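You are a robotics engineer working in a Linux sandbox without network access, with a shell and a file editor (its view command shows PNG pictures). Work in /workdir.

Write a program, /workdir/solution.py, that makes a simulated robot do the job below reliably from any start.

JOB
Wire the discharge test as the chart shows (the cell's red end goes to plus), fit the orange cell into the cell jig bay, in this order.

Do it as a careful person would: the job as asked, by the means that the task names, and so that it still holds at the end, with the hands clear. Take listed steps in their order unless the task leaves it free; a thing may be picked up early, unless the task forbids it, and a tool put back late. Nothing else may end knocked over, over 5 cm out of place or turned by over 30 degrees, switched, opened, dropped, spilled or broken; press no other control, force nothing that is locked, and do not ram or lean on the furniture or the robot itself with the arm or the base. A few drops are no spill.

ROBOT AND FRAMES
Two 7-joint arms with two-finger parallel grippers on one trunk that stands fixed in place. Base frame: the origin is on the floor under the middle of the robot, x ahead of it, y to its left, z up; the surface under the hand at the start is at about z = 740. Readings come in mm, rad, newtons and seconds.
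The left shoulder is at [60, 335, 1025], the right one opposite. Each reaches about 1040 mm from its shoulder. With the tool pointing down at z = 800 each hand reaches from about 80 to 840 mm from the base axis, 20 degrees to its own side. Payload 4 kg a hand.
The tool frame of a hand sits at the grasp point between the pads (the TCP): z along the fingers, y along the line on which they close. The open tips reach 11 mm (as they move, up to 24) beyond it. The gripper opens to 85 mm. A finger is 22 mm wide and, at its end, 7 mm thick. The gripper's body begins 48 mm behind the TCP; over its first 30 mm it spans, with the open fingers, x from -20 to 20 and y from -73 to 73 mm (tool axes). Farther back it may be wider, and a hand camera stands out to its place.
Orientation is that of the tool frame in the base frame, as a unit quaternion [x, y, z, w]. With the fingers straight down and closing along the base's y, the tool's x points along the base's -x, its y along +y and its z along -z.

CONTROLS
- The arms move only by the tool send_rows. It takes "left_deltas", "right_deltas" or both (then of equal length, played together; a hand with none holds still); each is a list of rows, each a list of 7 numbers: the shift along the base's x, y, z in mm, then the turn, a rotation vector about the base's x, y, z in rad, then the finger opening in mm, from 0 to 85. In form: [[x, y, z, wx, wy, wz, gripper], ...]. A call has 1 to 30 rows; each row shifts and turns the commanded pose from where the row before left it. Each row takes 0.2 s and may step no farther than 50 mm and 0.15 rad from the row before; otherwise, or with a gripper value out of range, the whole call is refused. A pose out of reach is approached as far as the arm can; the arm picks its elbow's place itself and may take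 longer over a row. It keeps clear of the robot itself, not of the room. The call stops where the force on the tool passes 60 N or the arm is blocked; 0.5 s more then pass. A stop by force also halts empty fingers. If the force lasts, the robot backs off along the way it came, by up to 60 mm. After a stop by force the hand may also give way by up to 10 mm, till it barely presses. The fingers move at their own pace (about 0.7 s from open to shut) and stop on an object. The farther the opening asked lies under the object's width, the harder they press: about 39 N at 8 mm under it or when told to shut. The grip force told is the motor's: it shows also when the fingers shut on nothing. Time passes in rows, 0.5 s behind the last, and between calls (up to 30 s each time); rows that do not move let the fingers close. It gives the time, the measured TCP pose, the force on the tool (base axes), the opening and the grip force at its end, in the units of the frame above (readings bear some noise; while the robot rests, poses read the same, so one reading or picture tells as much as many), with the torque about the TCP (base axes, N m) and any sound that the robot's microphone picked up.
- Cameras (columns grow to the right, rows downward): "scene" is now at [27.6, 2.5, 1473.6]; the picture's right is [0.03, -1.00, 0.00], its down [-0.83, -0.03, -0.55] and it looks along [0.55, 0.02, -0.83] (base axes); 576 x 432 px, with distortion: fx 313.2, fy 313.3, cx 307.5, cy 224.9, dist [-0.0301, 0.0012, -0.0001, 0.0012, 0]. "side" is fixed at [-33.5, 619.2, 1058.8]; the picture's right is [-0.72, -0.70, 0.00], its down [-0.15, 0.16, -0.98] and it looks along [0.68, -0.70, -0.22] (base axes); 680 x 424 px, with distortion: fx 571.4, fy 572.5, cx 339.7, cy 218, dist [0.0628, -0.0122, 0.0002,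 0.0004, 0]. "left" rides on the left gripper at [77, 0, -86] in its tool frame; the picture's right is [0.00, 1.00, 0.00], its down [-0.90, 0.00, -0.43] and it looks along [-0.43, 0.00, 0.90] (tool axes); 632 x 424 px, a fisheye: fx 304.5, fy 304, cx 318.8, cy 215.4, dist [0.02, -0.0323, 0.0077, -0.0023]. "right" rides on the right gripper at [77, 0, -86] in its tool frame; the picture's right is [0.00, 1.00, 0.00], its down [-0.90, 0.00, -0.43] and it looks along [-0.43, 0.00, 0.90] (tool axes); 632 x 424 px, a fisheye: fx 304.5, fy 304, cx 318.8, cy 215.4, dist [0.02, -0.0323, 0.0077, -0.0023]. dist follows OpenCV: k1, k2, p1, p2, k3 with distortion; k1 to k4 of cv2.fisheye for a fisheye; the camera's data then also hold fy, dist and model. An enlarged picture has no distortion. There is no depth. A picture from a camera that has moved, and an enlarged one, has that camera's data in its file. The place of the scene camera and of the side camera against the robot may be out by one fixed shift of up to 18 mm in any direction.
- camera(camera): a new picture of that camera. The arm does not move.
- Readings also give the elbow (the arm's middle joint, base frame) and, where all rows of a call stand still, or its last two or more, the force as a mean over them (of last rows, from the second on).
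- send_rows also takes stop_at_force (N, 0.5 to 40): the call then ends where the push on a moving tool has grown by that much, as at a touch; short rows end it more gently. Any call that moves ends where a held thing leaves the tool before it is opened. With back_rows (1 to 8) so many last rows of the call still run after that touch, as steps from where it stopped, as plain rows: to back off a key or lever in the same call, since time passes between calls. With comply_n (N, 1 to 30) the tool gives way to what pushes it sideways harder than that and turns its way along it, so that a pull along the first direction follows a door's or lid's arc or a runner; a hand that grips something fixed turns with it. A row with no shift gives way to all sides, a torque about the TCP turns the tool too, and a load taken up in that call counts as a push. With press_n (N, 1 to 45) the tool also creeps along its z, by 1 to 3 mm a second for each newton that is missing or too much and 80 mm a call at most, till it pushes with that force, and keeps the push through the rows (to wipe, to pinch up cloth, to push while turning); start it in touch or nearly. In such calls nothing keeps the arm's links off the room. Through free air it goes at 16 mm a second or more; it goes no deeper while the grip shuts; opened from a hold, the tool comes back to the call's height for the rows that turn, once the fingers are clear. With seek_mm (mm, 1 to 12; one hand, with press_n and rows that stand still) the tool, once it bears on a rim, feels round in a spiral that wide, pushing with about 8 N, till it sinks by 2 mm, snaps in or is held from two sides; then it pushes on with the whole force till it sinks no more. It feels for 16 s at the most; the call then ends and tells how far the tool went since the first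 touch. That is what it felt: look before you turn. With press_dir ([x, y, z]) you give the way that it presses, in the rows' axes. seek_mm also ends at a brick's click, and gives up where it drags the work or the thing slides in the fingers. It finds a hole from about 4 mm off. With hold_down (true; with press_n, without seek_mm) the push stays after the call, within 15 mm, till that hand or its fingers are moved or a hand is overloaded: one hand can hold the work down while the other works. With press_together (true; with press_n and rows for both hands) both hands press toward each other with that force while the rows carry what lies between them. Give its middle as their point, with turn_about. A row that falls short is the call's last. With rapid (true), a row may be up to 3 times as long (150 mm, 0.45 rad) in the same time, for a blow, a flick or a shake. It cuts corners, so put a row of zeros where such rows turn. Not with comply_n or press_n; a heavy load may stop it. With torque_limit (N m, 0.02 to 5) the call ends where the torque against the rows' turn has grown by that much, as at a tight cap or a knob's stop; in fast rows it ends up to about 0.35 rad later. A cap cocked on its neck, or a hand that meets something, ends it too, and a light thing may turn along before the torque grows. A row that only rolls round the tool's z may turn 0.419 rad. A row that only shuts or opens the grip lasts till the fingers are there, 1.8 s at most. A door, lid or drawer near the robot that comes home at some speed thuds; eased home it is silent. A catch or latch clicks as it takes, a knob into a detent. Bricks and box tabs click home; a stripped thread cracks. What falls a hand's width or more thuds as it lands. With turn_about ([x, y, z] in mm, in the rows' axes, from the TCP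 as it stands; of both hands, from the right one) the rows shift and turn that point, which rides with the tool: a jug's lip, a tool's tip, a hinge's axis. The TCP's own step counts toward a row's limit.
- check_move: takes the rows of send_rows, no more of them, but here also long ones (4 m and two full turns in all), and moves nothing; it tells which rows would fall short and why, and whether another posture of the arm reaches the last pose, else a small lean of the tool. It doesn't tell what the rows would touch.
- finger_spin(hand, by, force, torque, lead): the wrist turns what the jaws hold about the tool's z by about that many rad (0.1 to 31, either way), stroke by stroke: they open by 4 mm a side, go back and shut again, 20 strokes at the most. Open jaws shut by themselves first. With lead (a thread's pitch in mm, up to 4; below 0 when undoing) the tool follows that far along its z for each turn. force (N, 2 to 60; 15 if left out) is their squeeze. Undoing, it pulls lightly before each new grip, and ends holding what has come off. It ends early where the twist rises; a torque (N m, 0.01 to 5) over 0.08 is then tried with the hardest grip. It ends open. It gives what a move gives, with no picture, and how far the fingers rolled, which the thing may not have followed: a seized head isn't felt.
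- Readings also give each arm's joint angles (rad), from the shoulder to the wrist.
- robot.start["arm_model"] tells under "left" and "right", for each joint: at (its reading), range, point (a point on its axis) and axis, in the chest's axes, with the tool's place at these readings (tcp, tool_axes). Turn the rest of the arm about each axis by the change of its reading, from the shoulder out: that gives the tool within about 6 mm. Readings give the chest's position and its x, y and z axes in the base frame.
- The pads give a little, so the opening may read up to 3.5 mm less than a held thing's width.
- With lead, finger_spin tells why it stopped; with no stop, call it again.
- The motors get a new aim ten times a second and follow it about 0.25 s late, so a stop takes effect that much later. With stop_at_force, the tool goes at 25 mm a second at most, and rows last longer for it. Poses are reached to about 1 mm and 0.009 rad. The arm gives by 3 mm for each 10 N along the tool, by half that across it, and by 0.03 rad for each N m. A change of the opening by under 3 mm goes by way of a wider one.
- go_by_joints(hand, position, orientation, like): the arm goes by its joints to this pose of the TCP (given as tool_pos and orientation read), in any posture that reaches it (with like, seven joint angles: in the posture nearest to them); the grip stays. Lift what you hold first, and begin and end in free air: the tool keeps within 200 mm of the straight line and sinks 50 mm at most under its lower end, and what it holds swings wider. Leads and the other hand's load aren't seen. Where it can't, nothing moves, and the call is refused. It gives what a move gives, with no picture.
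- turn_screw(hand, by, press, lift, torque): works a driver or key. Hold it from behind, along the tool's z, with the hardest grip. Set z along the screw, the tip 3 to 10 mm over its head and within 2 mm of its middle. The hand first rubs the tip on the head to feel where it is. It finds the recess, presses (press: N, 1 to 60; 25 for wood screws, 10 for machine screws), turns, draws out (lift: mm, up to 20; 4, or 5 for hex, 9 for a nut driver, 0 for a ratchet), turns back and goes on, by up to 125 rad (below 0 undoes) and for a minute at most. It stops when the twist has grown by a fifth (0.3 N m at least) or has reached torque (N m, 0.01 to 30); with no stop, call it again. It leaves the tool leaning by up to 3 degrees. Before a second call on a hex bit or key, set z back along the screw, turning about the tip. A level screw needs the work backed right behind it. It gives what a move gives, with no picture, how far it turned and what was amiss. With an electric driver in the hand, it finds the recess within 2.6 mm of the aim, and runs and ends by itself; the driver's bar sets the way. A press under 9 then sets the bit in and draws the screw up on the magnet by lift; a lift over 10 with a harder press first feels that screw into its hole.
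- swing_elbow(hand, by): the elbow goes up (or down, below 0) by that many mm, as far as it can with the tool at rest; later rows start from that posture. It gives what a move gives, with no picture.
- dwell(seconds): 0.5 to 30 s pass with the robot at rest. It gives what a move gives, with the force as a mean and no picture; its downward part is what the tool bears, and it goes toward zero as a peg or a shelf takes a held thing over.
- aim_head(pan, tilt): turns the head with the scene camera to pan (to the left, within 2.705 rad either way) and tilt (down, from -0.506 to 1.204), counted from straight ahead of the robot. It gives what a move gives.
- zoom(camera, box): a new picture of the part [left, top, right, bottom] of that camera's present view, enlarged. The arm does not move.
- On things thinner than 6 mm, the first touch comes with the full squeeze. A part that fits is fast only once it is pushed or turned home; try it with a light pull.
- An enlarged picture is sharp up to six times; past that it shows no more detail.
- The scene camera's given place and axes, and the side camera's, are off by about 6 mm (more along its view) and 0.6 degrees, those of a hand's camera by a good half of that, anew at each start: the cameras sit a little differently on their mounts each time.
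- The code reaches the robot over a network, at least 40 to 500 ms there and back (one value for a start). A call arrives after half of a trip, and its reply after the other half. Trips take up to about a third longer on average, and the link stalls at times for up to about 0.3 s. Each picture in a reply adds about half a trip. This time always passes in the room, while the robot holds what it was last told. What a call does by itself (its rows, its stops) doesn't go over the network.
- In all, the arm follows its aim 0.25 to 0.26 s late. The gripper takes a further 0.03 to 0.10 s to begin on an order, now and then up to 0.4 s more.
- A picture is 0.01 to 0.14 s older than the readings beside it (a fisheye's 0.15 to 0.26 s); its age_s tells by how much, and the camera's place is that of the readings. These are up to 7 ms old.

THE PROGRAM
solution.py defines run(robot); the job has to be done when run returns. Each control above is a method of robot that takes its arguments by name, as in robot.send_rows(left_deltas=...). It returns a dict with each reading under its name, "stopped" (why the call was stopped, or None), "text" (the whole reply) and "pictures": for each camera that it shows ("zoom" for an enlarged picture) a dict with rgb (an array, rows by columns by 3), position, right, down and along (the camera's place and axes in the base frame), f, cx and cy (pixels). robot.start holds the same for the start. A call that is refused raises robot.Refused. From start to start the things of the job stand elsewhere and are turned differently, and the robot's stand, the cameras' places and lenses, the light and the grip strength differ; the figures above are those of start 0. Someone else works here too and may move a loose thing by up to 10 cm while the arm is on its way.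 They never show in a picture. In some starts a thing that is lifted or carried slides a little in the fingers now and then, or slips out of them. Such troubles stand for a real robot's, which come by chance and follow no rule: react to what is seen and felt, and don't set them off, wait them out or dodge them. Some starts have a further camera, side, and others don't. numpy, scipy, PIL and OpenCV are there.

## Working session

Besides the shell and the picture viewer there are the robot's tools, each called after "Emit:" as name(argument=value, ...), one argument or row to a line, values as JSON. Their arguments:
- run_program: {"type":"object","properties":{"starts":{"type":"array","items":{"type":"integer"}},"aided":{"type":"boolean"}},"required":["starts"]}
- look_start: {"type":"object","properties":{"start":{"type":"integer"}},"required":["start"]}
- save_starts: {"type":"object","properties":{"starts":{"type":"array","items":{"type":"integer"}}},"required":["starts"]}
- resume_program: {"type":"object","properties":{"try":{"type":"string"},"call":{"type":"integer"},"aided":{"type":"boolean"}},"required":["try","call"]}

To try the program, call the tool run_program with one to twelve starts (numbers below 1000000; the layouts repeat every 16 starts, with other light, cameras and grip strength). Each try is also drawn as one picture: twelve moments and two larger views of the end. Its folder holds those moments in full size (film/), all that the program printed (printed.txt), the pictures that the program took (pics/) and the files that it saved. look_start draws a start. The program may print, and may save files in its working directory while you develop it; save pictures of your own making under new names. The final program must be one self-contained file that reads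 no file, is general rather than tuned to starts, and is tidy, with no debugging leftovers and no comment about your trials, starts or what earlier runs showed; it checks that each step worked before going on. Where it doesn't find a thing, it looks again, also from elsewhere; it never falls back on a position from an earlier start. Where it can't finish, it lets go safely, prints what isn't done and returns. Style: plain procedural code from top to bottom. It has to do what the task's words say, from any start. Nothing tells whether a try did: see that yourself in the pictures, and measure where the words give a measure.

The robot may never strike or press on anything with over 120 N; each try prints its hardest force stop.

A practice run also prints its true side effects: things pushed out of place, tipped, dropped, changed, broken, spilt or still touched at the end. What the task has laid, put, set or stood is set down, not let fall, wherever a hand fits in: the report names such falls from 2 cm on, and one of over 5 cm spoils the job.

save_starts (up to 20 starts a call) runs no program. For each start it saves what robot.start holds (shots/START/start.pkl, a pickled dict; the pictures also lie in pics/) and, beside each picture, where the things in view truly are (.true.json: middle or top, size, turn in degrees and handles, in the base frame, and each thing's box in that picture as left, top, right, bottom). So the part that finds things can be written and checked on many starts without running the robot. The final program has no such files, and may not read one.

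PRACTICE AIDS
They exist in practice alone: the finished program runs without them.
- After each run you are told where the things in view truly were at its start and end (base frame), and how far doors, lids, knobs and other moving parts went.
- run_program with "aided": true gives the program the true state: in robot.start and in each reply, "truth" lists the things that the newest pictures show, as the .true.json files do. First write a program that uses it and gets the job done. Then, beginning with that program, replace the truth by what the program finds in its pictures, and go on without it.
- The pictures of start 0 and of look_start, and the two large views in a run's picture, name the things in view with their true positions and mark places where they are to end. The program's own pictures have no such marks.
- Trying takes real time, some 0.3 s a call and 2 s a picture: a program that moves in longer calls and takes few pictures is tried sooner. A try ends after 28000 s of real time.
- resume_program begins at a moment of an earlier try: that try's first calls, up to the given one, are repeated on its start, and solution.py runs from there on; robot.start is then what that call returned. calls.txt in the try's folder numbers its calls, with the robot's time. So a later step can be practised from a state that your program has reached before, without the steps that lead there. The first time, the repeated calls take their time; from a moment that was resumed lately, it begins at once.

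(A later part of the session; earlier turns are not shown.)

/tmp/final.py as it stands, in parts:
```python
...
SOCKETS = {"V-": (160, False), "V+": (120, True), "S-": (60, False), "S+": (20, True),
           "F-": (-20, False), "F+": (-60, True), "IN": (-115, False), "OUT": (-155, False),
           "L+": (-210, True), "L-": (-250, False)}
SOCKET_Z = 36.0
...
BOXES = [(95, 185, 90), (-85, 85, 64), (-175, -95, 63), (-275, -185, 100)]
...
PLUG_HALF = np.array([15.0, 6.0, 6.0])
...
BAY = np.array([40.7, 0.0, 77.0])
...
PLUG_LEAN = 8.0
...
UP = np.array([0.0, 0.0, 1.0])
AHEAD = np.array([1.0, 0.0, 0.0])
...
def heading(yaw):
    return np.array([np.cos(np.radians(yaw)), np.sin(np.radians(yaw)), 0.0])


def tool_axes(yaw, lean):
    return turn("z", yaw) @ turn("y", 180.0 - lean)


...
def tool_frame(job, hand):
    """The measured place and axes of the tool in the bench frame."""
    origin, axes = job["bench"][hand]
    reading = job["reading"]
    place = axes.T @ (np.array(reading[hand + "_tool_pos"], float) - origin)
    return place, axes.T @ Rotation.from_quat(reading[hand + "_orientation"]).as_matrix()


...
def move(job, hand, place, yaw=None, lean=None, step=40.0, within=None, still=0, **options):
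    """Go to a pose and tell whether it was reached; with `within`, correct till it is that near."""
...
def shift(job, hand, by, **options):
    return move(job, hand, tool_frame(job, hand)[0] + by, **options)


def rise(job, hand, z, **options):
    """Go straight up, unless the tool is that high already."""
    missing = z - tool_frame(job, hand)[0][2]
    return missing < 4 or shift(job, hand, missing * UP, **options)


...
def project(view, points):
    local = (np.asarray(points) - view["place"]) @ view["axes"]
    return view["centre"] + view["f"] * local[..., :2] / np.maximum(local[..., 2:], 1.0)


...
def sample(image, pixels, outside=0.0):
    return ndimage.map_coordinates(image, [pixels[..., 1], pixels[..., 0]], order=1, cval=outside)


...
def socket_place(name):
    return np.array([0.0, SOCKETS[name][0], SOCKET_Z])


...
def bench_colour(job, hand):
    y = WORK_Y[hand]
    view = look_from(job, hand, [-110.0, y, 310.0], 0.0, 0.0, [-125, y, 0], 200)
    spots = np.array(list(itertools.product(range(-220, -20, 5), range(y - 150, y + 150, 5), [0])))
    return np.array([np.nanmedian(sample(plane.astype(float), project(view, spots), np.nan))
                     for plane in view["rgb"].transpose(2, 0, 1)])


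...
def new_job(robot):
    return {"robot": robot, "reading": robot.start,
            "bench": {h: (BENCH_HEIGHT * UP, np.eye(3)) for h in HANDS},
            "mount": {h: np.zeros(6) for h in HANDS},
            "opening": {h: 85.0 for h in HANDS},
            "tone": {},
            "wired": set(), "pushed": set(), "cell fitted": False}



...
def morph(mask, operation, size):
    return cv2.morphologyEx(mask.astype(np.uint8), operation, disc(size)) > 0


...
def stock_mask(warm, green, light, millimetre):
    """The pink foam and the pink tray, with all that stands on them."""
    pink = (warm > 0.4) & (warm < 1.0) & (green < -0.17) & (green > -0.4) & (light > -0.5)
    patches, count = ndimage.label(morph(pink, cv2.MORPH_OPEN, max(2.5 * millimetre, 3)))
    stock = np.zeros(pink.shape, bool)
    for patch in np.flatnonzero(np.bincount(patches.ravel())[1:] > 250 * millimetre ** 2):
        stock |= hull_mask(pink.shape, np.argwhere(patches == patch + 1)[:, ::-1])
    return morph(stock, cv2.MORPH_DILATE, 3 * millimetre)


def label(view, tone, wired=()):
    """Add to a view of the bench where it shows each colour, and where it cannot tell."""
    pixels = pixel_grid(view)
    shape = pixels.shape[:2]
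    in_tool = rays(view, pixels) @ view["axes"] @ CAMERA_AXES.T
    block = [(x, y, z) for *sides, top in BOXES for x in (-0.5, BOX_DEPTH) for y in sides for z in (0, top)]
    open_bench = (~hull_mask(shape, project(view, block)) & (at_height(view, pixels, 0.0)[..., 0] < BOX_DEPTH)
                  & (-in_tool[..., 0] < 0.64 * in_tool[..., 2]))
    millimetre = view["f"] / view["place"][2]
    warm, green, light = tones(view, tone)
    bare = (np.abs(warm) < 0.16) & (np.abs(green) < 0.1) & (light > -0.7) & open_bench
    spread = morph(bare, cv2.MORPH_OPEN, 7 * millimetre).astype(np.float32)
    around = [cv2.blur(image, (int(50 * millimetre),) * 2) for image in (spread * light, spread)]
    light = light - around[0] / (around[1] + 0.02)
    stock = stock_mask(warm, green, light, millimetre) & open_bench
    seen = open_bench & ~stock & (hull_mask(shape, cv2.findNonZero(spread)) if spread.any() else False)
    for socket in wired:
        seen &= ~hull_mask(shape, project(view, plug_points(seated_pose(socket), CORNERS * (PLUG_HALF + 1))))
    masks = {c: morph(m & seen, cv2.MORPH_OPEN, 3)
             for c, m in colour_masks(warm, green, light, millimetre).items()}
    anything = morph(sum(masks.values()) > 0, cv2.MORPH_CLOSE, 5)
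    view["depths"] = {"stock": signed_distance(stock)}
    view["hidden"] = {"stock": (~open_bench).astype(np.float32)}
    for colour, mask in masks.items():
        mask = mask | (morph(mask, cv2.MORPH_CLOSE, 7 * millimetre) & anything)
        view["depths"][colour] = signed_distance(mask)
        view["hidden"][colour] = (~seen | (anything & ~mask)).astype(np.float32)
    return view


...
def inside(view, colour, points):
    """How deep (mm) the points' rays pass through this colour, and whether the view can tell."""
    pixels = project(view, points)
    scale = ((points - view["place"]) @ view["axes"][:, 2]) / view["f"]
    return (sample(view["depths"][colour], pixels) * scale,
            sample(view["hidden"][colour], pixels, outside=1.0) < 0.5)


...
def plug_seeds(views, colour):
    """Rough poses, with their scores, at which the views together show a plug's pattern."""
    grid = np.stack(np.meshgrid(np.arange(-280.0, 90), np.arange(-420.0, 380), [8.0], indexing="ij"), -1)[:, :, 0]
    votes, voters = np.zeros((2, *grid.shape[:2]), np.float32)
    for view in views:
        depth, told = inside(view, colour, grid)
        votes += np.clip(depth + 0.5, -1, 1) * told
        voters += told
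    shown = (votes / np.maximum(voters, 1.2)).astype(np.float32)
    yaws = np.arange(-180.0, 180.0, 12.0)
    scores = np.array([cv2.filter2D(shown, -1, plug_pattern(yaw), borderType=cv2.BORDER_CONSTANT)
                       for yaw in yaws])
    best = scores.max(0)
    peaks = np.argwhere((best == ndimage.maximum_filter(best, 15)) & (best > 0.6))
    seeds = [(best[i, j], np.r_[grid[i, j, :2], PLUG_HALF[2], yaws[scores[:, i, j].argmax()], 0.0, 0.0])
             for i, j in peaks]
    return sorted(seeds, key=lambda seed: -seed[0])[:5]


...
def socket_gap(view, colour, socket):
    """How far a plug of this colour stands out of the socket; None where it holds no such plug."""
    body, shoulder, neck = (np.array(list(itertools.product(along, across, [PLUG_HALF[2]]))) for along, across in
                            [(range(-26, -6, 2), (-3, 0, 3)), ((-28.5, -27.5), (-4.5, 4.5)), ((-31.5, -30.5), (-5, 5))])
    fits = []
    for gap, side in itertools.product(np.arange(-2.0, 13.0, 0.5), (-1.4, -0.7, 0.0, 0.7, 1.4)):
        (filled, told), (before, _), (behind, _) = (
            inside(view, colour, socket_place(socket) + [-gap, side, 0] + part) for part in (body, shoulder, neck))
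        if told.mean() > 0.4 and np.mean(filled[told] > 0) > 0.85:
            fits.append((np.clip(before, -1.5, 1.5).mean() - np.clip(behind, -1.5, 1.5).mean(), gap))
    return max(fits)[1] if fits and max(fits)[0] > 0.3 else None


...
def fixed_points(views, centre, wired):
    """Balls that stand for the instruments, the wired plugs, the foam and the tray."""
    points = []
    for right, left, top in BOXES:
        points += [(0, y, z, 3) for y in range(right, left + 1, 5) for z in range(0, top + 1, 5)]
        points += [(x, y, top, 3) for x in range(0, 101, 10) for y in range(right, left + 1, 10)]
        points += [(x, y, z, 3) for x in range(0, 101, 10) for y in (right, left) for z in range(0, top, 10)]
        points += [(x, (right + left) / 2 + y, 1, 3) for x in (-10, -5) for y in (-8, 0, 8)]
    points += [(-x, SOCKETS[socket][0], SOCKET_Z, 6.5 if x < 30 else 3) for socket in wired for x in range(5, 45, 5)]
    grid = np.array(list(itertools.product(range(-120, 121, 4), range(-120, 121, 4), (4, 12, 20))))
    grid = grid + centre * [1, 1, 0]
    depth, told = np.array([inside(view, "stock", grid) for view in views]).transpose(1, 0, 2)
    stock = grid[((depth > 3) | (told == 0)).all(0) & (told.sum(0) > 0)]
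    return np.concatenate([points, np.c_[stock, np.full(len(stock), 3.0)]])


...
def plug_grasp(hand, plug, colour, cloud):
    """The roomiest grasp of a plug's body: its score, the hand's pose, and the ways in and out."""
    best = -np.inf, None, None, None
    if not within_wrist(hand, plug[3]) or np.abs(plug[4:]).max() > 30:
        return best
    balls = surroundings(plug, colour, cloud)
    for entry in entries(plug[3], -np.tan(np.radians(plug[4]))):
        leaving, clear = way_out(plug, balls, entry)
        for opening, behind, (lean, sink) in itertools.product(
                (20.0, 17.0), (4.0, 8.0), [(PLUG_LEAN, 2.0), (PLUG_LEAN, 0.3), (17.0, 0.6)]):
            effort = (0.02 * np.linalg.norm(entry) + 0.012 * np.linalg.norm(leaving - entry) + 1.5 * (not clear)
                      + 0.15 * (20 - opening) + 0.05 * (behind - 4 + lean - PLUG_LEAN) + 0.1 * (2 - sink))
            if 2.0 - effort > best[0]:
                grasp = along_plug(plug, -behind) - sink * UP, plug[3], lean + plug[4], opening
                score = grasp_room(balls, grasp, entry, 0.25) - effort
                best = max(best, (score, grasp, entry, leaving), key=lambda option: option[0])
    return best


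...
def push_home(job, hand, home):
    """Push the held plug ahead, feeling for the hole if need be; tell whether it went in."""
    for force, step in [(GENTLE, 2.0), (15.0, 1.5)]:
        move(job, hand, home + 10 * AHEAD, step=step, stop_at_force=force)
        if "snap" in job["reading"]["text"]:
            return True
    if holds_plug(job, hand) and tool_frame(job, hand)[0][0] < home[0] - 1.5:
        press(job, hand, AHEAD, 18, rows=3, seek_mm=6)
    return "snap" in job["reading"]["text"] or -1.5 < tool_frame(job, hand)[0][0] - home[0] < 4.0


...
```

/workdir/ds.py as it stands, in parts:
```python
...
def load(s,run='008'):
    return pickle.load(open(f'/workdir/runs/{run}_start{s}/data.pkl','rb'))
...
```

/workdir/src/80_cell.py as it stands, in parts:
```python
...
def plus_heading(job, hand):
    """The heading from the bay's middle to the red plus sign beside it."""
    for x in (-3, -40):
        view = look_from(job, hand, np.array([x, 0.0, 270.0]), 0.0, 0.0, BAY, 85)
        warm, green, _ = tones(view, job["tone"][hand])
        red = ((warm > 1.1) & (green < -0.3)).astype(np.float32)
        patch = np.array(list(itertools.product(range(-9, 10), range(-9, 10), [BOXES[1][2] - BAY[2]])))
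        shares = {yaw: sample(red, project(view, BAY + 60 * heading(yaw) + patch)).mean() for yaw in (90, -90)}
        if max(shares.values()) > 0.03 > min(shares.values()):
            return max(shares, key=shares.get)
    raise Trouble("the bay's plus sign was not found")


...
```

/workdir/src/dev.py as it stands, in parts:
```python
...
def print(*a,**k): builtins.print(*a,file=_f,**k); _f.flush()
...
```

Emit:
resume_program(
  try="013_start57",
  call=69,
  aided=true,
)

```text
start 57: the program ran to its end; ended at 126 s after 16 calls; force stops 0; side effects: test plug green b is still touched; picture: runs/015_start57/film.png
truly, at the start (base frame, mm): green jumper lead middle [303.0, 100.0, 743.0]; green plug middle [373.0, 168.0, 746.0], turned -61.0 degrees; green plug middle [398.0, 124.0, 746.0], turned -61.0 degrees; yellow jumper lead middle [317.0, 23.0, 743.0]; yellow plug middle [411.0, 48.0, 746.0], turned -90.0 degrees; yellow plug middle [411.0, -2.0, 746.0], turned -90.0 degrees; black jumper lead middle [351.0, -55.0, 743.0]; black plug middle [448.0, -50.0, 746.0], turned -102.0 degrees; black plug middle [438.0, -99.0, 746.0], turned -102.0 degrees; red jumper lead middle [359.0, -208.0, 743.0]; red plug middle [436.0, -149.0, 746.0], turned -67.0 degrees; red plug middle [455.0, -195.0, 746.0], turned -67.0 degrees; white jumper lead middle [281.0, -245.0, 743.0]; white plug middle [374.0, -222.0, 747.0], turned -91.0 degrees; white plug middle [376.0, -271.0, 746.0], turned -90.0 degrees; orange cell middle [502.0, 223.0, 754.0], turned -73.0 degrees
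truly, at the end (base frame, mm): green jumper lead middle [374.0, 58.0, 756.0]; green plug middle [381.0, 172.0, 746.0], turned -21.0 degrees; green plug middle [493.0, 47.0, 777.0], turned -88.0 degrees; yellow jumper lead middle [317.0, 23.0, 743.0]; yellow plug middle [411.0, 48.0, 746.0], turned -90.0 degrees; yellow plug middle [411.0, -2.0, 746.0], turned -90.0 degrees; black jumper lead middle [351.0, -55.0, 743.0]; black plug middle [448.0, -50.0, 746.0], turned -102.0 degrees; black plug middle [438.0, -99.0, 746.0], turned -102.0 degrees; red jumper lead middle [359.0, -208.0, 743.0]; red plug middle [436.0, -149.0, 746.0], turned -67.0 degrees; red plug middle [455.0, -195.0, 746.0], turned -67.0 degrees; white jumper lead middle [281.0, -245.0, 743.0]; white plug middle [374.0, -222.0, 747.0], turned -91.0 degrees; white plug middle [376.0, -271.0, 746.0], turned -90.0 degrees; orange cell middle [502.0, 223.0, 754.0], turned -73.0 degrees
n jumper lead', [350.0, 63.0, 755.0]), ('green plug', [379.0, 170.0, 746.0]), ('green plug', [464.0, 50.0, 777.0])]
push 104.5 (array([-28.2,  59. ,  59.1]), np.float64(-0.042575467158116), np.float64(8.147115169461266)) [1.5, -0.3, -0.7] 12.3 ["stopped in row 15 (left hand): the force on the tool changed by as much as was asked; the commanded pose now lies on the row's line, as far along as the tool got"]
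   truth [([-120.6, 182.0, 5.7], np.float64(65.0), 90), ([-13.6, 59.0, 35.7], np.float64(-0.0), 90)] [('green jumper lead', [368.0, 59.0, 755.0]), ('green plug', [380.0, 171.0, 746.0]), ('green plug', [487.0, 48.0, 776.0])]
push 108.0 (array([-22.7,  58.8,  59.1]), np.float64(-0.12427491822890602), np.float64(7.910067465959098)) [0.2, -2.1, -0.8] 12.3 ['heard: snap', "stopped in row 11 (left hand): the force on the tool changed by as much as was asked; the commanded pose now lies on the row's line, as far along as the tool got"]
   truth [([-119.6, 183.0, 5.7], np.float64(68.0), 90), ([-7.6, 59.0, 35.7], np.float64(-0.0), 90)] [('green jumper lead', [373.0, 59.0, 755.0]), ('green plug', [381.0, 172.0, 746.0]), ('green plug', [493.0, 48.0, 776.0])]
clock: 125.6
left_tool_pos: [480.2, 47.0, 800.6]
left_orientation: [-0.019, 0.999, 0.005, 0.032]
left_ft_force: [-7.9, 2.8, -0.4]
left_mean force: [-8.78, -1.16, 0.16]
left_wrist_torque: [0.06, 0.07, -0.04]
left_grip_width: 12.3
left_finger_force: 20.8
left_joint angles: [0.093, 0.958, -0.935, 1.648, 0.965, 1.011, 1.733]
left_elbow: [398.6, 307.0, 1273.3]
right_tool_pos: [461.6, -371.2, 1030.2]
right_orientation: [0.002, 1.0, -0.001, 0.0]
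right_ft_force: [0.4, 0.9, 0.5]
right_mean force: [0.03, 0.02, -0.02]
right_wrist_torque: [-0.03, 0.01, -0.03]
right_grip_width: 85.5
right_finger_force: 0.1
right_joint angles: [-0.904, 0.937, -1.812, 1.595, 0.92, 1.751, 2.307]
right_elbow: [258.2, -602.0, 1281.2]
left joints allow a turn about the tool's z of: [1.396, -6.283]
the left tool went since the first touch: [2.2, -1.2, 1.0]
chest position: [-0.2, 0.1, 1024.8]
chest axes: [[1.0, 0.0, 0.0002], [0.0, 1.0, -0.0001], [-0.0002, 0.0001, 1.0]]
head pan, tilt: [-0.075, 1.059]
press 125.6 (array([-20.4,  58. ,  60.3]), np.float64(2.185311391021955), np.float64(3.6791251210098546)) [-7.9, 2.8, -0.4] 12.3 []
   truth [([-119.6, 183.0, 5.7], np.float64(69.0), 90), ([-7.6, 59.0, 36.7], np.float64(2.0), 88)] [('green jumper lead', [374.0, 58.0, 756.0]), ('green plug', [381.0, 172.0, 746.0]), ('green plug', [493.0, 47.0, 777.0])]
```

```bash
cd /workdir && cat > solution.py <<'E'
def run(robot):
    print([l for l in robot.start['text'].split('\n') if l.startswith(('heard','stopped','clock','left_tool','left_ft','left_grip','left_finger','the left'))])
E
```

```text
(no output)
```

Emit:
resume_program(
  try="013_start57",
  call=70,
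)

```text
start 57: the program ran to its end; ended at 104 s after 0 calls; force stops 0; side effects: test plug green b is still touched; picture: runs/016_start57/film.png
truly, at the start (base frame, mm): green jumper lead middle [303.0, 100.0, 743.0]; green plug middle [373.0, 168.0, 746.0], turned -61.0 degrees; green plug middle [398.0, 124.0, 746.0], turned -61.0 degrees; yellow jumper lead middle [317.0, 23.0, 743.0]; yellow plug middle [411.0, 48.0, 746.0], turned -90.0 degrees; yellow plug middle [411.0, -2.0, 746.0], turned -90.0 degrees; black jumper lead middle [351.0, -55.0, 743.0]; black plug middle [448.0, -50.0, 746.0], turned -102.0 degrees; black plug middle [438.0, -99.0, 746.0], turned -102.0 degrees; red jumper lead middle [359.0, -208.0, 743.0]; red plug middle [436.0, -149.0, 746.0], turned -67.0 degrees; red plug middle [455.0, -195.0, 746.0], turned -67.0 degrees; white jumper lead middle [281.0, -245.0, 743.0]; white plug middle [374.0, -222.0, 747.0], turned -91.0 degrees; white plug middle [376.0, -271.0, 746.0], turned -90.0 degrees; orange cell middle [502.0, 223.0, 754.0], turned -73.0 degrees
truly, at the end (base frame, mm): green jumper lead middle [368.0, 59.0, 755.0]; green plug middle [381.0, 171.0, 746.0], turned -25.0 degrees; green plug middle [487.0, 48.0, 776.0], turned -90.0 degrees; yellow jumper lead middle [317.0, 23.0, 743.0]; yellow plug middle [411.0, 48.0, 746.0], turned -90.0 degrees; yellow plug middle [411.0, -2.0, 746.0], turned -90.0 degrees; black jumper lead middle [351.0, -55.0, 743.0]; black plug middle [448.0, -50.0, 746.0], turned -102.0 degrees; black plug middle [438.0, -99.0, 746.0], turned -102.0 degrees; red jumper lead middle [359.0, -208.0, 743.0]; red plug middle [436.0, -149.0, 746.0], turned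 -67.0 degrees; red plug middle [455.0, -195.0, 746.0], turned -67.0 degrees; white jumper lead middle [281.0, -245.0, 743.0]; white plug middle [374.0, -222.0, 747.0], turned -91.0 degrees; white plug middle [376.0, -271.0, 746.0], turned -90.0 degrees; orange cell middle [502.0, 223.0, 754.0], turned -73.0 degrees
['clock: 104.0', 'left_tool_pos: [472.1, 47.9, 799.2]', 'left_ft_force: [0.0, -2.3, -0.7]', 'left_grip_width: 12.3', 'left_finger_force: 20.9', "stopped in row 15 (left hand): the force on the tool changed by as much as was asked; the commanded pose now lies on the row's line, as far along as the tool got"]
```

Emit:
resume_program(
  try="013_start57",
  call=71,
)

```text
start 57: the program ran to its end; ended at 107 s after 0 calls; force stops 0; side effects: test plug green b is still touched; picture: runs/017_start57/film.png
truly, at the start (base frame, mm): green jumper lead middle [303.0, 100.0, 743.0]; green plug middle [373.0, 168.0, 746.0], turned -61.0 degrees; green plug middle [398.0, 124.0, 746.0], turned -61.0 degrees; yellow jumper lead middle [317.0, 23.0, 743.0]; yellow plug middle [411.0, 48.0, 746.0], turned -90.0 degrees; yellow plug middle [411.0, -2.0, 746.0], turned -90.0 degrees; black jumper lead middle [351.0, -55.0, 743.0]; black plug middle [448.0, -50.0, 746.0], turned -102.0 degrees; black plug middle [438.0, -99.0, 746.0], turned -102.0 degrees; red jumper lead middle [359.0, -208.0, 743.0]; red plug middle [436.0, -149.0, 746.0], turned -67.0 degrees; red plug middle [455.0, -195.0, 746.0], turned -67.0 degrees; white jumper lead middle [281.0, -245.0, 743.0]; white plug middle [374.0, -222.0, 747.0], turned -91.0 degrees; white plug middle [376.0, -271.0, 746.0], turned -90.0 degrees; orange cell middle [502.0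, 223.0, 754.0], turned -73.0 degrees
truly, at the end (base frame, mm): green jumper lead middle [373.0, 59.0, 755.0]; green plug middle [381.0, 172.0, 746.0], turned -22.0 degrees; green plug middle [493.0, 48.0, 776.0], turned -90.0 degrees; yellow jumper lead middle [317.0, 23.0, 743.0]; yellow plug middle [411.0, 48.0, 746.0], turned -90.0 degrees; yellow plug middle [411.0, -2.0, 746.0], turned -90.0 degrees; black jumper lead middle [351.0, -55.0, 743.0]; black plug middle [448.0, -50.0, 746.0], turned -102.0 degrees; black plug middle [438.0, -99.0, 746.0], turned -102.0 degrees; red jumper lead middle [359.0, -208.0, 743.0]; red plug middle [436.0, -149.0, 746.0], turned -67.0 degrees; red plug middle [455.0, -195.0, 746.0], turned -67.0 degrees; white jumper lead middle [281.0, -245.0, 743.0]; white plug middle [374.0, -222.0, 747.0], turned -91.0 degrees; white plug middle [376.0, -271.0, 746.0], turned -90.0 degrees; orange cell middle [502.0, 223.0, 754.0], turned -73.0 degrees
['clock: 107.0', 'left_tool_pos: [478.0, 47.8, 799.4]', 'left_ft_force: [-0.5, -2.9, -1.3]', 'left_grip_width: 12.3', 'left_finger_force: 20.9', 'heard: snap', "stopped in row 11 (left hand): the force on the tool changed by as much as was asked; the commanded pose now lies on the row's line, as far along as the tool got"]
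```

Emit:
resume_program(
  try="013_start57",
  call=72,
)

```text
start 57: the program ran to its end; ended at 109 s after 0 calls; force stops 0; side effects: test plug green b is still touched; picture: runs/018_start57/film.png
truly, at the start (base frame, mm): green jumper lead middle [303.0, 100.0, 743.0]; green plug middle [373.0, 168.0, 746.0], turned -61.0 degrees; green plug middle [398.0, 124.0, 746.0], turned -61.0 degrees; yellow jumper lead middle [317.0, 23.0, 743.0]; yellow plug middle [411.0, 48.0, 746.0], turned -90.0 degrees; yellow plug middle [411.0, -2.0, 746.0], turned -90.0 degrees; black jumper lead middle [351.0, -55.0, 743.0]; black plug middle [448.0, -50.0, 746.0], turned -102.0 degrees; black plug middle [438.0, -99.0, 746.0], turned -102.0 degrees; red jumper lead middle [359.0, -208.0, 743.0]; red plug middle [436.0, -149.0, 746.0], turned -67.0 degrees; red plug middle [455.0, -195.0, 746.0], turned -67.0 degrees; white jumper lead middle [281.0, -245.0, 743.0]; white plug middle [374.0, -222.0, 747.0], turned -91.0 degrees; white plug middle [376.0, -271.0, 746.0], turned -90.0 degrees; orange cell middle [502.0, 223.0, 754.0], turned -73.0 degrees
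truly, at the end (base frame, mm): green jumper lead middle [373.0, 59.0, 755.0]; green plug middle [381.0, 172.0, 746.0], turned -22.0 degrees; green plug middle [493.0, 48.0, 776.0], turned -90.0 degrees; yellow jumper lead middle [317.0, 23.0, 743.0]; yellow plug middle [411.0, 48.0, 746.0], turned -90.0 degrees; yellow plug middle [411.0, -2.0, 746.0], turned -90.0 degrees; black jumper lead middle [351.0, -55.0, 743.0]; black plug middle [448.0, -50.0, 746.0], turned -102.0 degrees; black plug middle [438.0, -99.0, 746.0], turned -102.0 degrees; red jumper lead middle [359.0, -208.0, 743.0]; red plug middle [436.0, -149.0, 746.0], turned -67.0 degrees; red plug middle [455.0, -195.0, 746.0], turned -67.0 degrees; white jumper lead middle [281.0, -245.0, 743.0]; white plug middle [374.0, -222.0, 747.0], turned -91.0 degrees; white plug middle [376.0, -271.0, 746.0], turned -90.0 degrees; orange cell middle [502.0, 223.0, 754.0], turned -73.0 degrees
['clock: 109.0', 'left_tool_pos: [478.1, 47.9, 799.4]', 'left_ft_force: [-14.7, -2.0, 1.3]', 'left_grip_width: 12.3', 'left_finger_force: 20.9']
```

```bash
cd /workdir && python3 - <<'E'
import glob,re
rows=[]
for d in glob.glob('runs/01[0-3]_*')+glob.glob('runs/00[6-9]_*'):
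    s=int(d.split('start')[1])
    try: L=open(d+'/out.txt').read().split('\n')
    except: continue
    c=[re.sub(r'\s+',' ',re.sub(r'array|np.float64|[\(\)\[\],]','',l[7:]))[:34] for l in L if ' cell ' in l or 'carried' in l or 'pressed' in l]
    if c: rows.append((s%16,s,d[5:8],c))
for r in sorted(rows): print(*r[:3],' | '.join(r[3]))
E
```

```text
0 32 011 cell -59.7 233.1 12.5 161.13386535 | carried True | cell 38.9 -0.8 77.9 90.26269959658 | pressed True | cell 39. -0.8 77.7 90.411362484097
0 48 013 cell -59.4 233.2 12.5 160.83424377
0 900000 012 cell -59.8 232.9 12.5 161.03366088 | carried True | cell 40.4 0.5 76.5 89.753066800534 | pressed True | cell 39.2 0.6 77.3 90.277649119496
1 17 010 cell -25.7 245.3 12.5 -164.6314392 | carried True | cell 39.3 0.1 77.4 90.885277032852 | pressed True | cell 39.3 0.1 77.3 90.717967510223
1 200001 012 cell -25.5 245.5 12.5 -164.5256314 | carried True | cell 40.5 1. 77.7 90.2384188547730 | pressed True | cell 40.6 1. 77.7 90.1951870881021
2 18 010 cell -70.4 237.1 12.5 172.11732864 | carried True | cell 40.6 0.1 77.3 90.442671820055 | pressed True | cell 40.2 0.1 77.6 89.932231932878
2 50 013 cell -70.8 236.9 12.5 172.15308380
2 300002 012 cell -71.3 236.9 12.5 172.24523925 | carried True | cell 38.7 0.5 78. 90.4796696789562 | pressed True | cell 38.9 0.3 78. 90.0946149937808
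3 3 009  40. -0.4 111.4 0.1778099730603628
3 19 010 e: the cell is not fitted into the
3 35 011 cell -167.5 247.7 12.5 165.9614944 | carried True | cell 38.5 -0.8 77.4 90.06805957853 | pressed True | cell 38.8 -0.8 77.4 90.55137176811
3 51 013 cell -169.2 247.2 12.5 166.0989990
3 100003 012 e: the cell is not fitted into the
3 500019 012 e: the cell is not fitted into the
4 20 011 cell -97. 227. 12.5 -172.504786491 | carried True | cell 40.9 -0.2 77.9 90.02387349307 | pressed True | cell 40.6 -0.4 78. 89.981455191969
4 52 013 cell -96.7 227. 12.5 -172.61546015
4 100004 012 cell -96.3 227. 12.5 -172.76371455 | carried True | cell 40.4 0.2 77.3 89.884041508659 | pressed True | cell 40.7 0.4 77.3 89.702945709228
4 731236 012 cell -97.3 227.5 13.3 -172.7221105 | carried True | cell 39.7 2. 78.1 89.9388674842193 | pressed True | cell 39.6 2. 77.6 89.8616027832031
5 5 009  41. -0.4 110.7 0.0208156363682263
5 21 010 cell -157.1 217.1 12.5 -168.731821 | carried True | cell 40.6 0.3 77.2 89.748027801513 | pressed True | cell 40.8 0.8 77.7 90.229648292064
5 53 013 cell -157. 217.3 12.5 -168.7098169
5 400005 012 cell -157. 216.9 12.5 -168.7195653 | carried True | cell 40.4 -0.7 77.1 90.82714930176 | pressed True | cell 40.1 -0.8 76.9 90.53449490666
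6 22 010 e: the cell is not fitted into the
6 38 011 cell -180.5 220.6 12.9 -175.954802 | carried True | cell 40. -1.4 78.3 89.995770364999 | pressed True | cell 40.3 -1.3 78. 90.118994474411
6 54 013 cell -181.6 220. 12.5 -175.8910412
6 600006 012 cell -182.2 220.2 12.7 -175.832613 | carried True | cell 39.8 0.7 78.1 90.567673929035 | pressed True | cell 39.6 0.7 78. 89.9871873445809
7 23 010 cell -127.2 233.1 12.5 178.7747497 | carried True | cell 39.1 -0.2 77.6 90.87594318389 | pressed True | cell 39.1 -0.4 77.6 90.52346289157
7 55 013 cell -127.6 232.8 12.7 178.7118301
7 700007 012 cell -127.1 232.8 13. 178.76977920 | carried True | cell 39.4 1.4 77.5 90.275972664356 | pressed True | cell 39.4 1.5 77.2 90.056779533624
7 812343 012 cell -127.2 232.9 13.1 178.6995086 | carried True | cell 40.1 0.6 77.2 89.968288082629 | pressed True | cell 40.2 0.5 77.7 90.409136965870
8 24 011 cell -46.6 223.7 12.5 176.99223709 | carried True | cell 39. 1.3 77.7 89.9632492065429 | pressed True | cell 38.9 1.3 78.1 89.998853653669
8 56 013 cell -48.1 224.2 12.5 176.99398040
9 9 009  39.7 0.3 111.1 0.1561275185952553
9 25 011 cell 1.9 235.1 12.5 -163.409439086 | carried True | cell 40.2 0.4 77.4 90.188638553023 | pressed True | cell 40.2 0.1 76.7 89.909320831298
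9 57 013 cell 1.8 234.8 12.5 -163.334127426
10 26 011 cell -121.9 241.1 12.5 -151.911520 | carried True | cell 40.2 -0.7 77. 89.870503678917 | pressed True | cell 40.6 -0.6 77.3 90.03006559610
11 27 011 cell -90.4 236.5 12.5 -159.5172109 | carried True | cell 39.5 1.9 77.6 90.018856979906 | pressed True | cell 39.3 1.9 77.3 90.135006882250
11 59 013 cell -89.8 236.6 12.5 -159.4681043
11 999995 012 cell -90.7 236.6 12.5 -159.3327026 | carried True | cell 40.5 1.7 77.5 89.724128723144 | pressed True | cell 40.5 1.9 78. 90.3648512959480
12 12 009  40.6 -1.3 111.2 0.218888959045031
12 28 011 cell -101.5 218.3 13.5 -175.275667 | carried True | cell 39.5 0.6 77.4 89.820201873779 | pressed True | cell 39.9 0.2 77.4 89.843536376953
12 60 013 cell -101.8 218. 12.5 -175.2603559
13 29 011 cell -104.6 250.3 12.5 -154.099196 | carried True | cell 39. -0.9 78.4 89.742107391357 | pressed True | cell 40.5 -1. 77.9 89.831249237060
14 30 011 cell -144.4 235.3 12.5 178.2119102 | carried True | cell 40.6 0.1 77.4 89.606986999511 | pressed True | cell 40.7 0.4 77.9 89.671993255615
14 62 013 cell -144.2 235.5 12.5 178.1828117
15 31 011 cell -76.9 245. 12.5 -162.51713657 | carried True | cell 39.1 -0.5 77.2 90.22129687666 | pressed True | cell 38.9 -1. 77.3 90.198813527822
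```

```bash
cd /workdir && ls; ls shots | head -40; ls shots/1 shots/1/pics; python3 -c "
import json;d=json.load(open('shots/1/pics/000_scene.true.json'));print(type(d));
for t in (d if isinstance(d,list) else d.get('things',d)): print(t)" | cut -c1-220
```

```text
__pycache__
c1.py
c10.py
c11.py
c12.py
c13.py
c14.py
c15.py
c2.py
c3.py
c4.py
c5.py
c6.py
c7.py
c8.py
c9.py
chk.py
ds.py
e1.py
e2.py
e3.py
e4.py
e5.py
e6.py
e7.py
geo1.py
geo2.py
lg.sh
lg2.py
lg3.sh
lib.py
mk.sh
mont.py
pics
runs
shots
solution.py
src
start0
v
xlib.py
0
1
10
11
12
13
14
15
2
3
4
5
6
7
8
9
shots/1:
pics
start.pkl

shots/1/pics:
000_left.json
000_left.png
000_left.true.json
000_right.json
000_right.png
000_right.true.json
000_scene.json
000_scene.png
000_scene.true.json
000_side.json
000_side.png
000_side.true.json
<class 'dict'>
{'name': 'green jumper lead', 'centre': [331.0, 204.0, 743.0], 'corners': [[284.0, 190.0, 742.0], [390.0, 168.0, 746.0], [399.0, 217.0, 746.0], [291.0, 236.0, 742.0]], 'top_z': 746.0, 'box': [232, 229, 265, 270]}
{'name': 'green plug', 'centre': [428.0, 211.0, 746.0], 'size': [12.0, 12.0, 46.0], 'yaw': -101.0, 'tilt': 90, 'foot_top_z': [740.0, 752.0], 'box': [247, 213, 255, 229]}
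{'name': 'green plug', 'centre': [419.0, 162.0, 746.0], 'size': [12.0, 12.0, 46.0], 'yaw': -100.0, 'tilt': 90, 'foot_top_z': [740.0, 752.0], 'box': [263, 218, 271, 234]}
{'name': 'yellow jumper lead', 'centre': [308.0, 40.0, 743.0], 'corners': [[258.0, 39.0, 742.0], [276.0, 2.0, 742.0], [377.0, 47.0, 746.0], [353.0, 91.0, 746.0]], 'top_z': 746.0, 'box': [289, 241, 322, 286]}
{'name': 'yellow plug', 'centre': [380.0, 105.0, 746.0], 'size': [12.0, 12.0, 46.0], 'yaw': -62.0, 'tilt': 90, 'foot_top_z': [740.0, 752.0], 'box': [283, 231, 291, 248]}
{'name': 'yellow plug', 'centre': [403.0, 61.0, 746.0], 'size': [12.0, 12.0, 46.0], 'yaw': -62.0, 'tilt': 90, 'foot_top_z': [740.0, 752.0], 'box': [299, 226, 308, 242]}
{'name': 'black jumper lead', 'centre': [330.0, -26.0, 746.0], 'corners': [[285.0, -1.0, 747.0], [287.0, -47.0, 750.0], [394.0, -54.0, 746.0], [393.0, -4.0, 746.0]], 'top_z': 750.0, 'box': [319, 238, 345, 279]}
{'name': 'black plug', 'centre': [423.0, -3.0, 746.0], 'size': [12.0, 12.0, 46.0], 'yaw': -88.0, 'tilt': 90, 'foot_top_z': [740.0, 752.0], 'box': [324, 221, 328, 239]}
{'name': 'black plug', 'centre': [424.0, -53.0, 746.0], 'size': [12.0, 12.0, 46.0], 'yaw': -88.0, 'tilt': 90, 'foot_top_z': [740.0, 752.0], 'box': [342, 222, 347, 239]}
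{'name': 'red jumper lead', 'centre': [263.0, -65.0, 743.0], 'corners': [[214.0, -69.0, 741.0], [317.0, -107.0, 746.0], [331.0, -59.0, 746.0], [227.0, -32.0, 742.0]], 'top_z': 746.0, 'box': [331, 260, 364, 307]}
{'name': 'red plug', 'centre': [360.0, -68.0, 746.0], 'size': [12.0, 12.0, 46.0], 'yaw': -106.0, 'tilt': 90, 'foot_top_z': [740.0, 752.0], 'box': [344, 243, 352, 260]}
{'name': 'red plug', 'centre': [346.0, -116.0, 746.0], 'size': [12.0, 12.0, 46.0], 'yaw': -106.0, 'tilt': 90, 'foot_top_z': [740.0, 752.0], 'box': [362, 249, 369, 267]}
{'name': 'white jumper lead', 'centre': [335.0, -185.0, 743.0], 'corners': [[287.0, -198.0, 742.0], [392.0, -222.0, 746.0], [402.0, -173.0, 746.0], [295.0, -152.0, 742.0]], 'top_z': 746.0, 'box': [378, 239, 406, 283]}
{'name': 'white plug', 'centre': [432.0, -179.0, 746.0], 'size': [12.0, 12.0, 46.0], 'yaw': -101.0, 'tilt': 90, 'foot_top_z': [740.0, 752.0], 'box': [386, 223, 392, 240]}
{'name': 'white plug', 'centre': [422.0, -228.0, 746.0], 'size': [12.0, 12.0, 46.0], 'yaw': -101.0, 'tilt': 90, 'foot_top_z': [740.0, 752.0], 'box': [404, 228, 410, 245]}
{'name': 'orange cell', 'centre': [474.0, 284.0, 754.0], 'size': [21.0, 21.0, 70.0], 'yaw': -74.0, 'tilt': 90, 'foot_top_z': [742.0, 767.0], 'box': [226, 191, 234, 215]}
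```

View /workdir/start0/pics/000_scene.png

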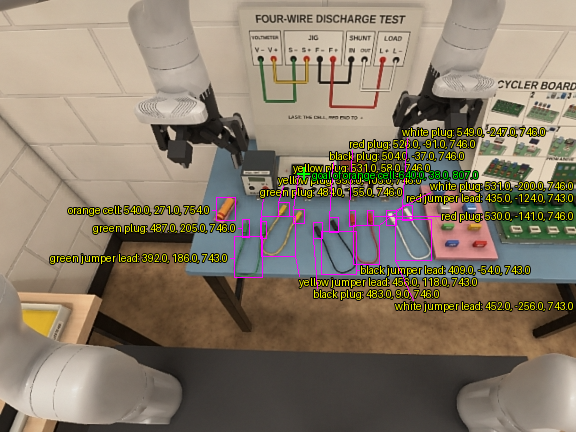

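```bash
cd /workdir && python3 - <<'E'
import pickle, numpy as np, cv2
tiles=[]
for s in range(16):
    d=pickle.load(open(f'shots/{s}/start.pkl','rb'))
    im=d['pictures']['scene']['rgb'][0:170,190:470]
    tiles.append(cv2.resize(im,None,fx=1.4,fy=1.4,interpolation=cv2.INTER_CUBIC))
m=np.vstack([np.hstack(tiles[i*4:i*4+4]) for i in range(4)])
cv2.imwrite('v/a.png',m[...,::-1]); print(m.shape)
E
```

```text
(952, 1568, 3)
```

View /workdir/v/a.png

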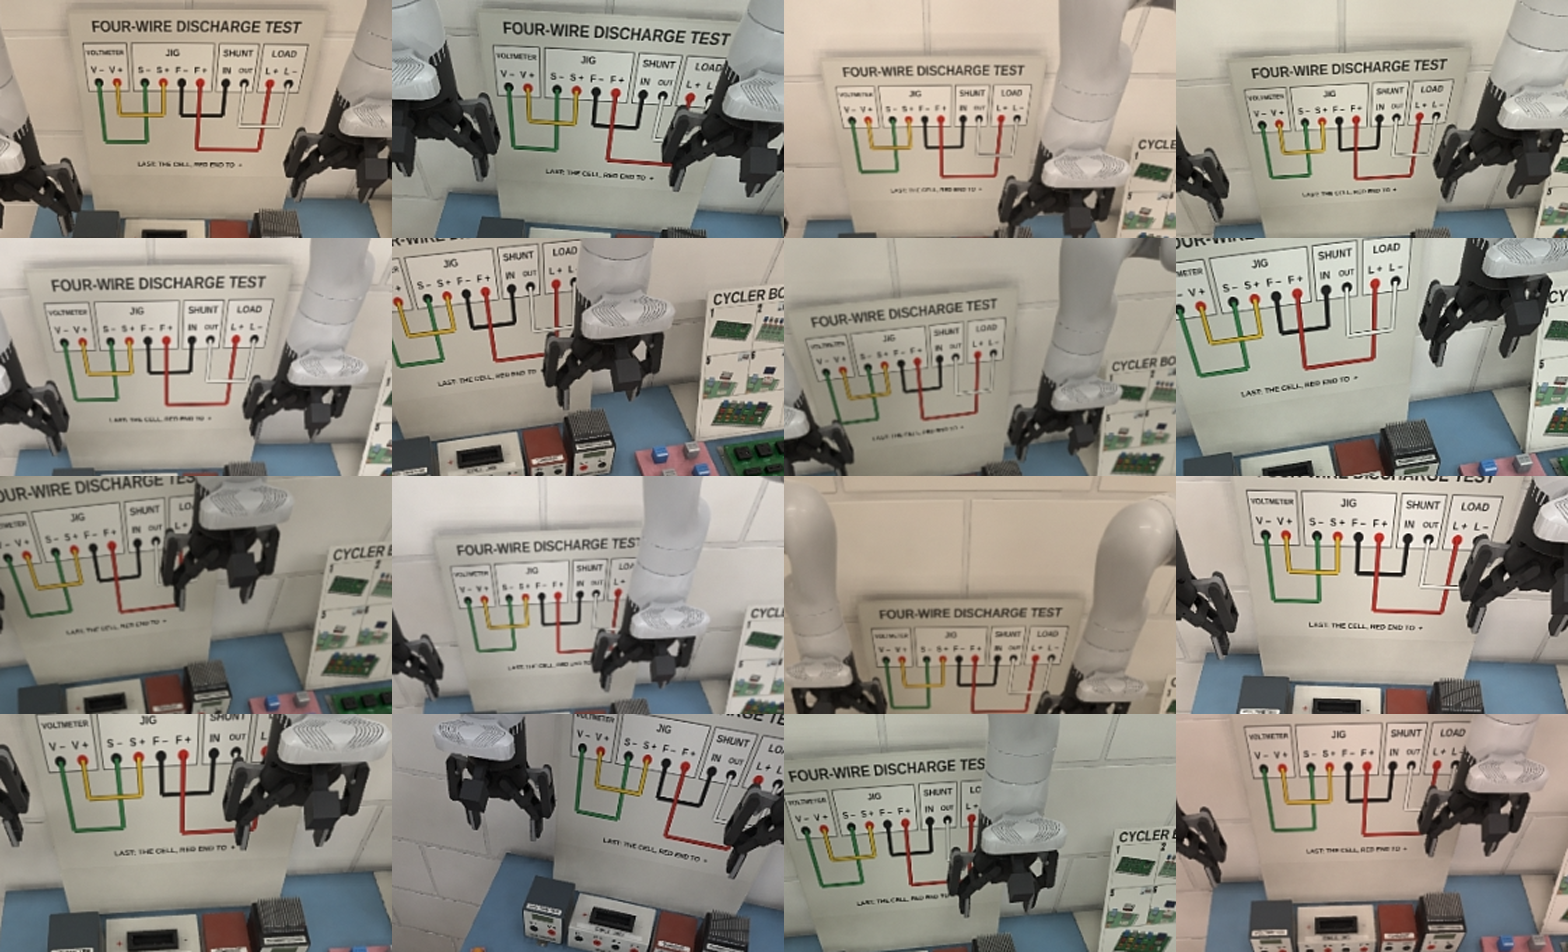

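```bash
cd /workdir && python3 - <<'E'
def rep(p,a,b):
    s=open(p).read(); assert s.count(a)==1,(p,a,s.count(a)); open(p,'w').write(s.replace(a,b))
rep('src/70_wiring.py','move(job, hand, home + 10 * AHEAD, step=step, stop_at_force=force)','move(job, hand, home + 20 * AHEAD, step=step, stop_at_force=force)')
rep('src/50_leads.py','patches, count = ndimage.label(morph(pink, cv2.MORPH_OPEN, max(2.5 * millimetre, 3)))','patches, _ = ndimage.label(morph(pink, cv2.MORPH_OPEN, max(2.5 * millimetre, 3)))')
rep('src/50_leads.py','''    grid = np.stack(np.meshgrid(np.arange(-280.0, 90), np.arange(-420.0, 380), [8.0], indexing="ij"), -1)[:, :, 0]
''','''    x, y = np.mgrid[-280.0:90.0, -420.0:380.0]
    grid = np.stack([x, y, np.full(x.shape, 8.0)], -1)
''')
rep('src/50_leads.py','''    body, shoulder, neck = (np.array(list(itertools.product(along, across, [PLUG_HALF[2]]))) for along, across in
                            [(range(-26, -6, 2), (-3, 0, 3)), ((-28.5, -27.5), (-4.5, 4.5)), ((-31.5, -30.5), (-5, 5))])
''','''    body = lattice(range(-26, -6, 2), (-3, 0, 3), [PLUG_HALF[2]])
    shoulder = lattice((-28.5, -27.5), (-4.5, 4.5), [PLUG_HALF[2]])
    neck = lattice((-31.5, -30.5), (-5, 5), [PLUG_HALF[2]])
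''')
rep('src/50_leads.py','''        (filled, told), (before, _), (behind, _) = (
            inside(view, colour, socket_place(socket) + [-gap, side, 0] + part) for part in (body, shoulder, neck))
''','''        nose = socket_place(socket) + [-gap, side, 0]
        filled, told = inside(view, colour, nose + body)
        before, behind = (inside(view, colour, nose + part)[0] for part in (shoulder, neck))
''')
rep('src/50_leads.py','''    points += [(-x, SOCKETS[socket][0], SOCKET_Z, 6.5 if x < 30 else 3) for socket in wired for x in range(5, 45, 5)]
    grid = np.array(list(itertools.product(range(-120, 121, 4), range(-120, 121, 4), (4, 12, 20))))
    grid = grid + centre * [1, 1, 0]
''','''    for socket in wired:
        points += [(-x, SOCKETS[socket][0], SOCKET_Z, 6.5 if x < 30 else 3) for x in range(5, 45, 5)]
    grid = centre * [1, 1, 0] + lattice(range(-120, 121, 4), range(-120, 121, 4), (4, 12, 20))
''')
rep('src/40_survey.py','np.array(list(itertools.product(range(-220, -20, 5), range(y - 150, y + 150, 5), [0])))','lattice(range(-220, -20, 5), range(y - 150, y + 150, 5), [0])')
rep('src/80_cell.py','np.array(list(itertools.product(range(-9, 10), range(-9, 10), [BOXES[1][2] - BAY[2]])))','lattice(range(-9, 10), range(-9, 10), [BOXES[1][2] - BAY[2]])')
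rep('src/80_cell.py','''        shares = {yaw: sample(red, project(view, BAY + 60 * heading(yaw) + patch)).mean() for yaw in (90, -90)}
''','''        shares = {yaw: sample(red, project(view, BAY + 60 * heading(yaw) + patch)).mean()
                  for yaw in (90, -90)}
''')
rep('src/20_motion.py','''def tool_axes(yaw, lean):''','''def lattice(*coordinates):
    return np.array(list(itertools.product(*coordinates)))


def tool_axes(yaw, lean):''')
rep('src/20_motion.py','''def rise(job, hand, z, **options):
    """Go straight up, unless the tool is that high already."""
    missing = z - tool_frame(job, hand)[0][2]
    return missing < 4 or shift(job, hand, missing * UP, **options)
''','''def rise(job, hand, z):
    """Go straight up, unless the tool is that high already."""
    missing = z - tool_frame(job, hand)[0][2]
    if missing >= 4:
        shift(job, hand, missing * UP)
''')
rep('src/60_grasps.py','''            effort = (0.02 * np.linalg.norm(entry) + 0.012 * np.linalg.norm(leaving - entry) + 1.5 * (not clear)
                      + 0.15 * (20 - opening) + 0.05 * (behind - 4 + lean - PLUG_LEAN) + 0.1 * (2 - sink))
''','''            effort = (0.02 * np.linalg.norm(entry) + 0.012 * np.linalg.norm(leaving - entry)
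                      + 1.5 * (not clear) + 0.15 * (20 - opening)
                      + 0.05 * (behind - 4 + lean - PLUG_LEAN) + 0.1 * (2 - sink))
''')
rep('src/40_survey.py','''"pushed": set(), "cell fitted": False}

''','''"pushed": set(), "cell fitted": False}
''')
E
grep -n "rise(job" src/[0-9]*.py | grep -v "def " | cut -c1-110; for f in src/[0-9]*.py; do echo $f $(head -3 $f | grep -c '^$') $(tail -1 $f | grep -c '^$'); done; cat src/[0-9]*.py > /tmp/final.py; python3 chk.py /tmp/final.py | grep -v "unused local"; grep -n -B3 "^# ------" /tmp/final.py | cat -A | cut -c1-60 | head -50
```

```text
src/20_motion.py:117:        rise(job, hand, TRAVEL_Z)
src/20_motion.py:126:    rise(job, hand, TRAVEL_Z + 100)
src/30_camera.py:57:    rise(job, hand, min(place[2], TRAVEL_Z))
src/70_wiring.py:11:    rise(job, hand, TRAVEL_Z)
src/80_cell.py:131:    rise(job, hand, TRAVEL_Z)
src/10_head.py 1 1
src/20_motion.py 2 1
src/30_camera.py 2 0
src/40_survey.py 2 0
src/50_leads.py 2 0
src/60_grasps.py 2 0
src/70_wiring.py 2 0
src/80_cell.py 2 0
src/90_run.py 2 0
unused globals set()
long lines []
65-    """The job cannot go on."""$
66-$
67-$
68:# -------------------------------------------------------
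--$
203-    mend_posture(job, hand)$
204-$
205-$
206:# ------------------------------------------------------
--$
263-    move(job, hand, place, yaw, lean, still=3)$
264-    return look(job, hand, np.array(target, float), radi
265-$
266:# ------------------------------------------------------
--$
414-            "wired": set(), "pushed": set(), "cell fitte
415-$
416-$
417:# ------------------------------------------------------
--$
733-    return views, cloud$
734-$
735-$
736:# ------------------------------------------------------
--$
893-    return max(options, key=lambda option: option[0])[1:
894-$
895-$
896:# ------------------------------------------------------
--$
1069-        raise Trouble("not every plug could be seated")
1070-$
1071-$
1072:# -----------------------------------------------------
--$
1223-    raise Trouble("the cell would not settle in the bay
1224-$
1225-$
1226:# -----------------------------------------------------
```

```bash
cd /workdir && sed -i '1i\\' src/40_survey.py && cat src/[0-9]*.py > solution.py && python3 chk.py | grep -v "unused local" && grep -n -B3 "^# ---.*finding the inst" solution.py | cut -c1-60 && python3 -m py_compile solution.py && cp solution.py /tmp/final_a.py && python3 c15.py 3 2>&1 | tail -8
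```

```text
unused globals set()
long lines []
264-    return look(job, hand, np.array(target, float), radi
265-
266-
267:# ------------------------------------------------------
999995(11) 278 yellow (-121,13,6 y-68 p0) 1.9 o20 l8 (-0,0) (-0,0) 
999995(11) 347 black (-60,-75,6 y18 p0) 1.9 o20 l8 (-0,0) (-0,0) 
999995(11) 399 black (-71,-29,6 y36 p0) 1.9 o20 l8 (-0,0) (-0,0) 
999995(11) 459 red (-73,-124,6 y2 p0) 1.7 o20 l8 (-0,-12) (-0,-12) 
999995(11) 523 red (-85,-162,6 y-49 p0) 1.9 o20 l8 (-0,0) (-0,0) 
999995(11) 584 white (-177,-201,6 y-3 p0) 1.9 o20 l8 (-0,0) (-0,0) 
999995(11) 643 white (-144,-271,6 y-79 p0) 1.9 o20 l8 (-0,0) (-0,0) 
276 0 0.4468636374542679
```

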